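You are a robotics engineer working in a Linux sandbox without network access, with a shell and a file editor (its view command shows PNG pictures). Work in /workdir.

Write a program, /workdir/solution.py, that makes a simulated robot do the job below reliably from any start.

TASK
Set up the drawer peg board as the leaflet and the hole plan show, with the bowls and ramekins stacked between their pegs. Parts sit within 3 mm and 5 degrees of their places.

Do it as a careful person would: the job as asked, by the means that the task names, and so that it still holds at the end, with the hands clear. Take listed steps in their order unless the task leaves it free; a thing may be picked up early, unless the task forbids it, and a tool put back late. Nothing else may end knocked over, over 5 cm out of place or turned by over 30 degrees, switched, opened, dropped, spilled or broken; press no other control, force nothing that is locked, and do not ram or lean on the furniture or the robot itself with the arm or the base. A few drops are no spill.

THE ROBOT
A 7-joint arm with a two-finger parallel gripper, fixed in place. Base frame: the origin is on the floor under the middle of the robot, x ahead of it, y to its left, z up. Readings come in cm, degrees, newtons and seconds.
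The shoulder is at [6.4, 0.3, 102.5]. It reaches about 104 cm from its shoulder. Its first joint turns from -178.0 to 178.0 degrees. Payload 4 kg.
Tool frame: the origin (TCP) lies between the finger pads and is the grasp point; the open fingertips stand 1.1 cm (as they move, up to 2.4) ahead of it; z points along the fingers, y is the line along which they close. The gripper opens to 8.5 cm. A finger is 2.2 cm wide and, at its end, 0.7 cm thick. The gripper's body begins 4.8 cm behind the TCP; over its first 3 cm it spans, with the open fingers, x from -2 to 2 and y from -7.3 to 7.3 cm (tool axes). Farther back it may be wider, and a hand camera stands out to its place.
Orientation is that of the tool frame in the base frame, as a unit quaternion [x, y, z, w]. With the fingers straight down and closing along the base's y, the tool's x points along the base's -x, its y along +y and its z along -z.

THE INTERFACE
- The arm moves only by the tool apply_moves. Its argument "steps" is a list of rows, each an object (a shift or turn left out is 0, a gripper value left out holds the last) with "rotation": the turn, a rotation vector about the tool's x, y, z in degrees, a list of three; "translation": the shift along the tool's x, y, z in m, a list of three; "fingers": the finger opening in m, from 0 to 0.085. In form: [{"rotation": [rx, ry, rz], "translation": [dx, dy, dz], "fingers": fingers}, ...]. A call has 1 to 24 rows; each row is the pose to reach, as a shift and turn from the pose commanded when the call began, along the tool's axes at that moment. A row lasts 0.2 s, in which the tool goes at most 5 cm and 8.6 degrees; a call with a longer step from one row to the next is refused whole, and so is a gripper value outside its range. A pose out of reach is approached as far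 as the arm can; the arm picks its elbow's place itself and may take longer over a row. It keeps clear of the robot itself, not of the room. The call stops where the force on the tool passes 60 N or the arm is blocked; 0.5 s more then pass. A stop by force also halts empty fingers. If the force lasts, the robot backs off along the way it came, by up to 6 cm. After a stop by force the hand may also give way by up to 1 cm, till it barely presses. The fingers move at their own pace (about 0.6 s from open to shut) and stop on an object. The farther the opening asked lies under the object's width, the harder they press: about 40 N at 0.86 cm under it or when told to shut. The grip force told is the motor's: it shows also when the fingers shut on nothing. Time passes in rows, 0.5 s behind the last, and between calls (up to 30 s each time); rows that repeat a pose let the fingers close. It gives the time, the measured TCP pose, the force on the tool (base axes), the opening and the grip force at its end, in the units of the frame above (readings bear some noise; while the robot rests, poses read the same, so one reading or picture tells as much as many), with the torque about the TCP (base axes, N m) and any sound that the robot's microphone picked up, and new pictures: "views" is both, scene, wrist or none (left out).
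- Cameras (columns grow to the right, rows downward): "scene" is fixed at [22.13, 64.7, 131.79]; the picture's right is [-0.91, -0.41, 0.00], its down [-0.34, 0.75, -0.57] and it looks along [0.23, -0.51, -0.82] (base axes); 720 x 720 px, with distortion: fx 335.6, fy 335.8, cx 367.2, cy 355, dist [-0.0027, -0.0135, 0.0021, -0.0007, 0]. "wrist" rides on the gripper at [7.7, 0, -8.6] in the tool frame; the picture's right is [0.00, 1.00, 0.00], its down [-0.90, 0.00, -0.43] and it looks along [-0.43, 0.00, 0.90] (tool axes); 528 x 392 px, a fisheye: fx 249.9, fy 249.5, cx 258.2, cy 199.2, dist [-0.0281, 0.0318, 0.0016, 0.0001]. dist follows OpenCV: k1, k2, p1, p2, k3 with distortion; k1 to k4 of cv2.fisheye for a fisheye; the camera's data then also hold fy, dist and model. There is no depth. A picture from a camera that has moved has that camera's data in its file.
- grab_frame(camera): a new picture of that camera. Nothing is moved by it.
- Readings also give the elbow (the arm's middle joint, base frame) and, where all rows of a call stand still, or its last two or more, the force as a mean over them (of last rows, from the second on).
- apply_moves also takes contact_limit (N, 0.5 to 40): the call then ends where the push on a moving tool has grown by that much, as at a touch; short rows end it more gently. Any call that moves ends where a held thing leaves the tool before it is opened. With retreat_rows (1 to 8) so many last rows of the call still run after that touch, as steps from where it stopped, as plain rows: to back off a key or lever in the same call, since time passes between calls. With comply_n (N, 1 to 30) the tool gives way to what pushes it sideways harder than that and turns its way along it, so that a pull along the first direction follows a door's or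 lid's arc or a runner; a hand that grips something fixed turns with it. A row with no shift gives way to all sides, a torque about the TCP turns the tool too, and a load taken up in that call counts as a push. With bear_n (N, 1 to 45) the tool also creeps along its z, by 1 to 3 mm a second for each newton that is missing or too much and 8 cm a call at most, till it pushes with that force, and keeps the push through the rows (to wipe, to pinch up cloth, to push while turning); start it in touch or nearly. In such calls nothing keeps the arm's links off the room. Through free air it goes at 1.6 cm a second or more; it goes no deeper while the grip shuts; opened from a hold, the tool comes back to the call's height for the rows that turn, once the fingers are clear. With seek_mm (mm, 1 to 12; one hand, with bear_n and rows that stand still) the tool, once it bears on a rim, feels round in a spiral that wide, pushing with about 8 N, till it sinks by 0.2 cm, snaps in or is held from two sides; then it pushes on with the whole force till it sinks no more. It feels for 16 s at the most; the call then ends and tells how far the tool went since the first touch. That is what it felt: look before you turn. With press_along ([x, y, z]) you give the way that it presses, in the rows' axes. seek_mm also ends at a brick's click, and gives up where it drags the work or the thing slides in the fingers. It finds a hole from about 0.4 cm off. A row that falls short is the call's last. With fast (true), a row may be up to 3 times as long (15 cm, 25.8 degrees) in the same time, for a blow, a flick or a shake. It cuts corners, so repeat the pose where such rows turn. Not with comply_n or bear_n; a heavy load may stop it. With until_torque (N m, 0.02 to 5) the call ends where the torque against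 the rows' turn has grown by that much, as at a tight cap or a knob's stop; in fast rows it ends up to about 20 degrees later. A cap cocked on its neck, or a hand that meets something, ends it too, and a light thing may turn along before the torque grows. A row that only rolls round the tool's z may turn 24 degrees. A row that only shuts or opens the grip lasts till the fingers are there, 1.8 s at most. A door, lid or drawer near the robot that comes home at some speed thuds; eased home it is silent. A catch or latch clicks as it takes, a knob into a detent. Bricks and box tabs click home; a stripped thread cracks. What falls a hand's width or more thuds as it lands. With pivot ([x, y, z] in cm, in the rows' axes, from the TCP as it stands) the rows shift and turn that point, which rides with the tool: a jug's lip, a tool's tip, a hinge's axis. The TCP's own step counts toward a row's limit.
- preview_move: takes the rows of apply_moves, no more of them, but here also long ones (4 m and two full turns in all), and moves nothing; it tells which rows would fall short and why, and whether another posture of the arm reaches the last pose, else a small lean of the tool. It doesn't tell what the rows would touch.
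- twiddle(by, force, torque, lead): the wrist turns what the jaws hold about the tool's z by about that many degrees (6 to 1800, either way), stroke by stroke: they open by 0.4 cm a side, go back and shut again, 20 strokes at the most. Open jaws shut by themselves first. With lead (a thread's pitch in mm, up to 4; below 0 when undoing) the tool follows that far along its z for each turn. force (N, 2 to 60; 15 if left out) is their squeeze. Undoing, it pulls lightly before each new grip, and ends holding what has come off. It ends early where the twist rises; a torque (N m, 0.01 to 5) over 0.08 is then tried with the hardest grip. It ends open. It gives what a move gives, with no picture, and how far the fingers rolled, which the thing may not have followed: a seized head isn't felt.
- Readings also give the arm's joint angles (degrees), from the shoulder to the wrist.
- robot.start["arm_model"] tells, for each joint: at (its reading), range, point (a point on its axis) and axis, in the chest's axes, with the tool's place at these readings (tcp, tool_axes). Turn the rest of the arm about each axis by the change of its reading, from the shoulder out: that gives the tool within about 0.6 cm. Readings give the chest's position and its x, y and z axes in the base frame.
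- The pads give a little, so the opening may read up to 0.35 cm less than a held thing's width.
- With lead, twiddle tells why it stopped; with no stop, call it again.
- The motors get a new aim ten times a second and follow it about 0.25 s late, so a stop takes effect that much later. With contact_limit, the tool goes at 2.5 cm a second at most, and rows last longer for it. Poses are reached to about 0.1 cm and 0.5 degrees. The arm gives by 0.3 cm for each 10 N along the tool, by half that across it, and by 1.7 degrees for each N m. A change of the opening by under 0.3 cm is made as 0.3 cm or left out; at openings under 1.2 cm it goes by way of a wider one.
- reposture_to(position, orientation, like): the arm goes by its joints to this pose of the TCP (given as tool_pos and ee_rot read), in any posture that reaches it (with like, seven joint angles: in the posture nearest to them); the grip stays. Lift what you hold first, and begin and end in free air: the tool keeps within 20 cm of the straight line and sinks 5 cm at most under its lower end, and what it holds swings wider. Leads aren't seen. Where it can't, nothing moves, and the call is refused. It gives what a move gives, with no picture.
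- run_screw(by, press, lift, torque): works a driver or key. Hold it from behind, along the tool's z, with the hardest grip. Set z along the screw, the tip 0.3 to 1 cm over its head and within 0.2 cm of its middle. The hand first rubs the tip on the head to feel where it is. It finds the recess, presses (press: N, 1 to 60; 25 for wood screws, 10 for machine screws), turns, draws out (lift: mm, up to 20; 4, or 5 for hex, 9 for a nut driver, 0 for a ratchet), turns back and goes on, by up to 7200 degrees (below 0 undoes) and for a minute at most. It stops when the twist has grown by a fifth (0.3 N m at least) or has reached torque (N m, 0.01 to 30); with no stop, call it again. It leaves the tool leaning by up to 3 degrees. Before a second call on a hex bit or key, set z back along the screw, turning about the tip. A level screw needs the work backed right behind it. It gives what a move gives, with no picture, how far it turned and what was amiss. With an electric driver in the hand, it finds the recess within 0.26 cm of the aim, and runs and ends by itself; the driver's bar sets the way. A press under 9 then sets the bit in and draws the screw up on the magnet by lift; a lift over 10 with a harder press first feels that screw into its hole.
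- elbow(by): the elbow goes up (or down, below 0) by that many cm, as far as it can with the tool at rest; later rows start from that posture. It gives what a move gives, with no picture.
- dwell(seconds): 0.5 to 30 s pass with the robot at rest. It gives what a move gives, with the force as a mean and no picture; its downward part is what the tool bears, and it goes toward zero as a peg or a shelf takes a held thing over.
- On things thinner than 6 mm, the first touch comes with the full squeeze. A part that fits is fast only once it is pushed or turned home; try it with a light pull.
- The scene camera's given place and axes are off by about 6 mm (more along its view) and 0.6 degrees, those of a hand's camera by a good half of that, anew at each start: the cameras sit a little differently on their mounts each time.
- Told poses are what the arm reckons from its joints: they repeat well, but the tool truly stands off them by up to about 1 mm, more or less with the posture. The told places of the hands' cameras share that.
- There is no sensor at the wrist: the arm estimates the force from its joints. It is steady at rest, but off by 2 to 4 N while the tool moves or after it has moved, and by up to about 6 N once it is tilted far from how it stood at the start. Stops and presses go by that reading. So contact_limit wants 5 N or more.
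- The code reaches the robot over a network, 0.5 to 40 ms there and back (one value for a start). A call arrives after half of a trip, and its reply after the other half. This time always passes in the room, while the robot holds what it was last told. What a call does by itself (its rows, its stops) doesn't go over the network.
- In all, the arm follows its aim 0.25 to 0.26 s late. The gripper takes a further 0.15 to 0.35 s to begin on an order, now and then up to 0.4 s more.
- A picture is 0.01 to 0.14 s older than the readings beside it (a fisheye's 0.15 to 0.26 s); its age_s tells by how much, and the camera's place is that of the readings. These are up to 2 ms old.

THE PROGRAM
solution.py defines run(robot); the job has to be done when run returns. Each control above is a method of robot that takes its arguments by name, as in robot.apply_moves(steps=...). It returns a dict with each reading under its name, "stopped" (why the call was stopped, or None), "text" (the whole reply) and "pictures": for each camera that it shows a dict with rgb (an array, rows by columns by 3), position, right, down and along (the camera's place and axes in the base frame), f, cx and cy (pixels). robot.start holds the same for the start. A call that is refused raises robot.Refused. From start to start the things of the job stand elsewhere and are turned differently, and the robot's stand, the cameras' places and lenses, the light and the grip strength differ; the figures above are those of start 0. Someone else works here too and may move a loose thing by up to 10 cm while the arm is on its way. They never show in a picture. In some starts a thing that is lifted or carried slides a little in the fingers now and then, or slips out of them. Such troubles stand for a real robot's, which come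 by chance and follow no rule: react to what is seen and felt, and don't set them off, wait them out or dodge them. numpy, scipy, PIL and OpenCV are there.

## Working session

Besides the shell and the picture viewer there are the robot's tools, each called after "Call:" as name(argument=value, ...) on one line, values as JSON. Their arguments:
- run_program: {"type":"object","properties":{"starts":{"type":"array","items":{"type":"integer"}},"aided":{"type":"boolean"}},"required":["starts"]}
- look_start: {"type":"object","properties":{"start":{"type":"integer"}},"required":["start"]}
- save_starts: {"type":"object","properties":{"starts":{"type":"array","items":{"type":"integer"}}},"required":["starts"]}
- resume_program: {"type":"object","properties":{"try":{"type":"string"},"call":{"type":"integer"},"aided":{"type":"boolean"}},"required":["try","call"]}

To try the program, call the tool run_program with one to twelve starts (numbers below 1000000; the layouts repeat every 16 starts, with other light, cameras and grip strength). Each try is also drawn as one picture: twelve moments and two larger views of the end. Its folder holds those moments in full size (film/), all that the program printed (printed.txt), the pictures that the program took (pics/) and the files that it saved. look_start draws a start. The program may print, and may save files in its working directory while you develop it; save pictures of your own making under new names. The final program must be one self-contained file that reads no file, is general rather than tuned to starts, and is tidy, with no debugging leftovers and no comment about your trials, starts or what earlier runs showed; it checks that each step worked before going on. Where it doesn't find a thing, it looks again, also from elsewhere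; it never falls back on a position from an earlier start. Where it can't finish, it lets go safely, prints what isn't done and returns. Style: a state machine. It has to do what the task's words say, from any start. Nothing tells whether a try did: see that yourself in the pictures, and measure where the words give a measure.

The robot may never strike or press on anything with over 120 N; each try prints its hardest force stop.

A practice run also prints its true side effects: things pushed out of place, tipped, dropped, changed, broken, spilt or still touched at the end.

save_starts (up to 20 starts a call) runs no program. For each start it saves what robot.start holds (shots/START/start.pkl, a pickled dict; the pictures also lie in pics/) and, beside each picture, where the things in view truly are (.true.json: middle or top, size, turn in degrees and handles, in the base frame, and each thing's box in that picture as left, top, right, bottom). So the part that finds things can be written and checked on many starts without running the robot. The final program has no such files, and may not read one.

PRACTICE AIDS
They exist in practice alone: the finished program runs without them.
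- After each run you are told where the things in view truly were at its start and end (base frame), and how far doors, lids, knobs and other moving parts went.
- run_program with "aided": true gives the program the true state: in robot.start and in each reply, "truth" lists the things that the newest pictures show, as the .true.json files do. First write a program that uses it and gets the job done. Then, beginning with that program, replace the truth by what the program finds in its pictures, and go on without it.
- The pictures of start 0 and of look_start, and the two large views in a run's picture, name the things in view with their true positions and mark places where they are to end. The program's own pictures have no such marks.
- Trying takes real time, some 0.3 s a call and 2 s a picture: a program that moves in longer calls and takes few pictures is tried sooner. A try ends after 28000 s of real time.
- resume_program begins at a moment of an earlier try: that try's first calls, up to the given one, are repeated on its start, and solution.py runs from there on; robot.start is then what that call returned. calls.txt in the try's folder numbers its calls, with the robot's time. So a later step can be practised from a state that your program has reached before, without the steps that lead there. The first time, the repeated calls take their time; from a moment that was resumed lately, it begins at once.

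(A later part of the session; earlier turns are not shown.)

View /workdir/tmp/z.png

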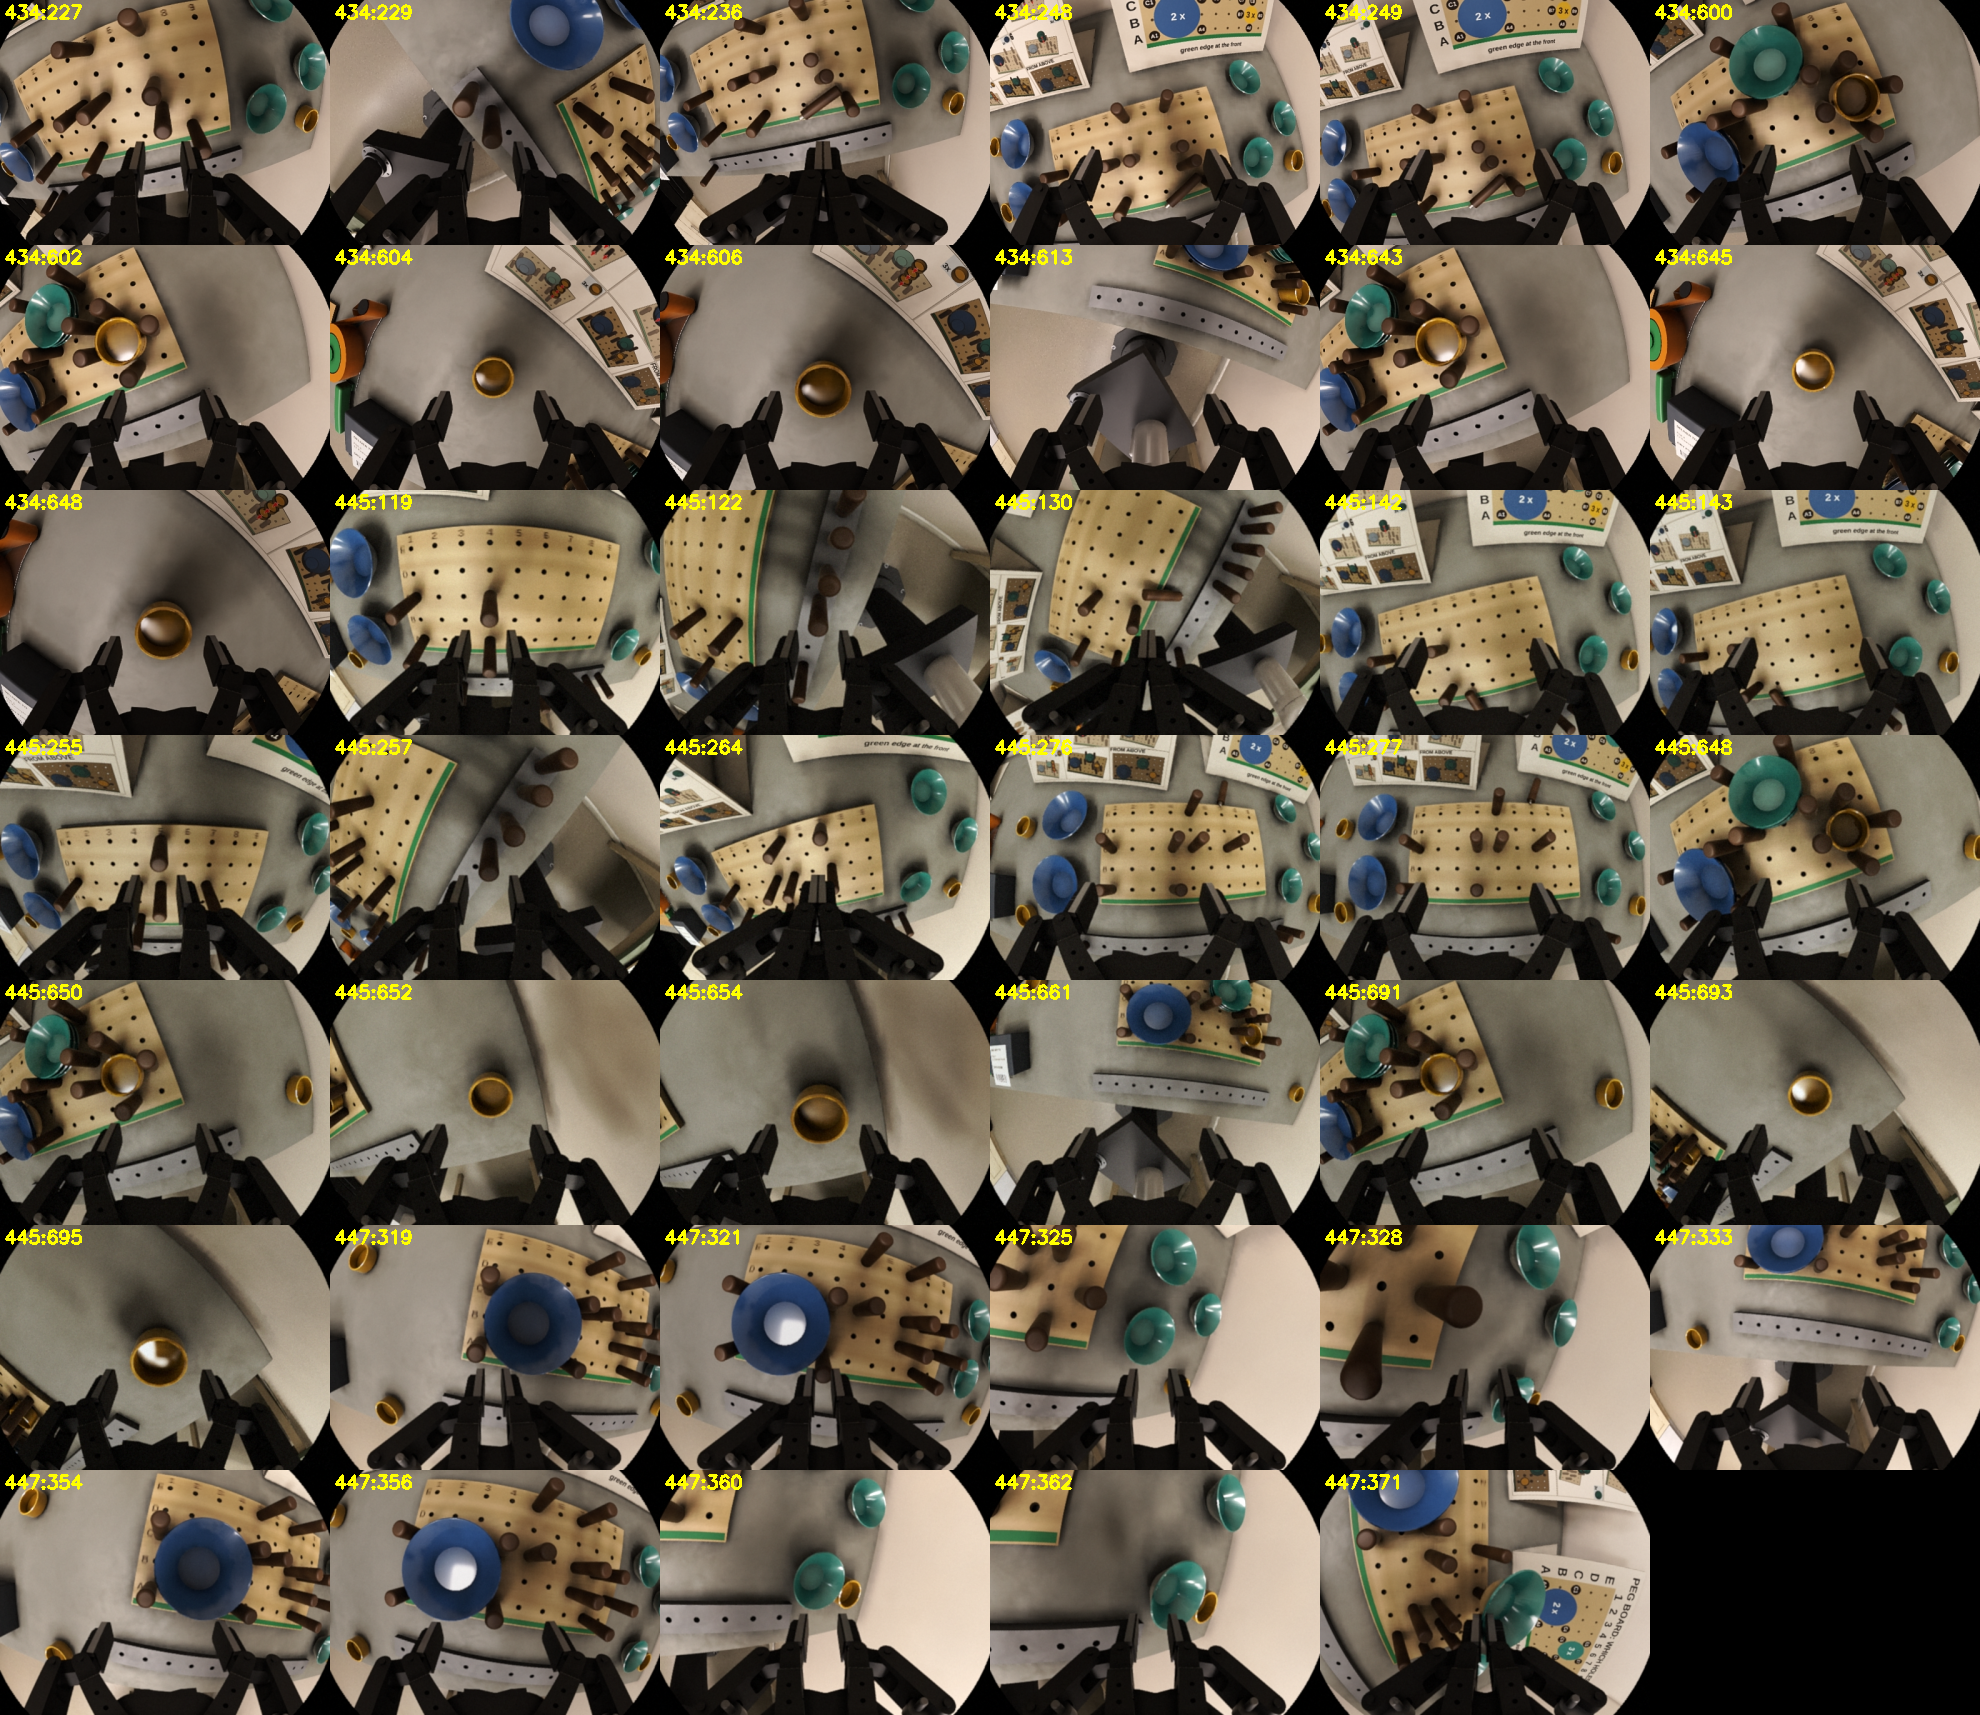

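```bash
cd /workdir && cmp solution.py runs/044_start447/solution.py && echo "tested file is final" && python3 -m py_compile solution.py && grep -n "^import\|^from" solution.py; grep -niE "open\(|pickle|truth|dbg|imwrite|imread|sleep|start [0-9]|trial|earlier run" solution.py; grep -n "print(" solution.py
```

```text
tested file is final
6:from collections import Counter
7:from copy import copy
8:from enum import Enum, auto
9:from functools import lru_cache
10:from itertools import product
11:from typing import NamedTuple
13:import cv2
14:import numpy as np
15:from scipy.optimize import least_squares
16:from scipy.spatial import ConvexHull, cKDTree
17:from scipy.spatial.transform import Rotation
302:        trial_mount, trial_board = unpacked(x)
304:            view.set_mount(trial_mount)
305:        return np.concatenate([view.project(trial_board.point(DOTS[holes])) - pixels for view, holes, pixels in sights]).ravel()
2155:            print("Not done: the peg board was not found.")
2158:        print("Not done: " + ", ".join(undone) + "." if undone else "The peg board is set up.")
```

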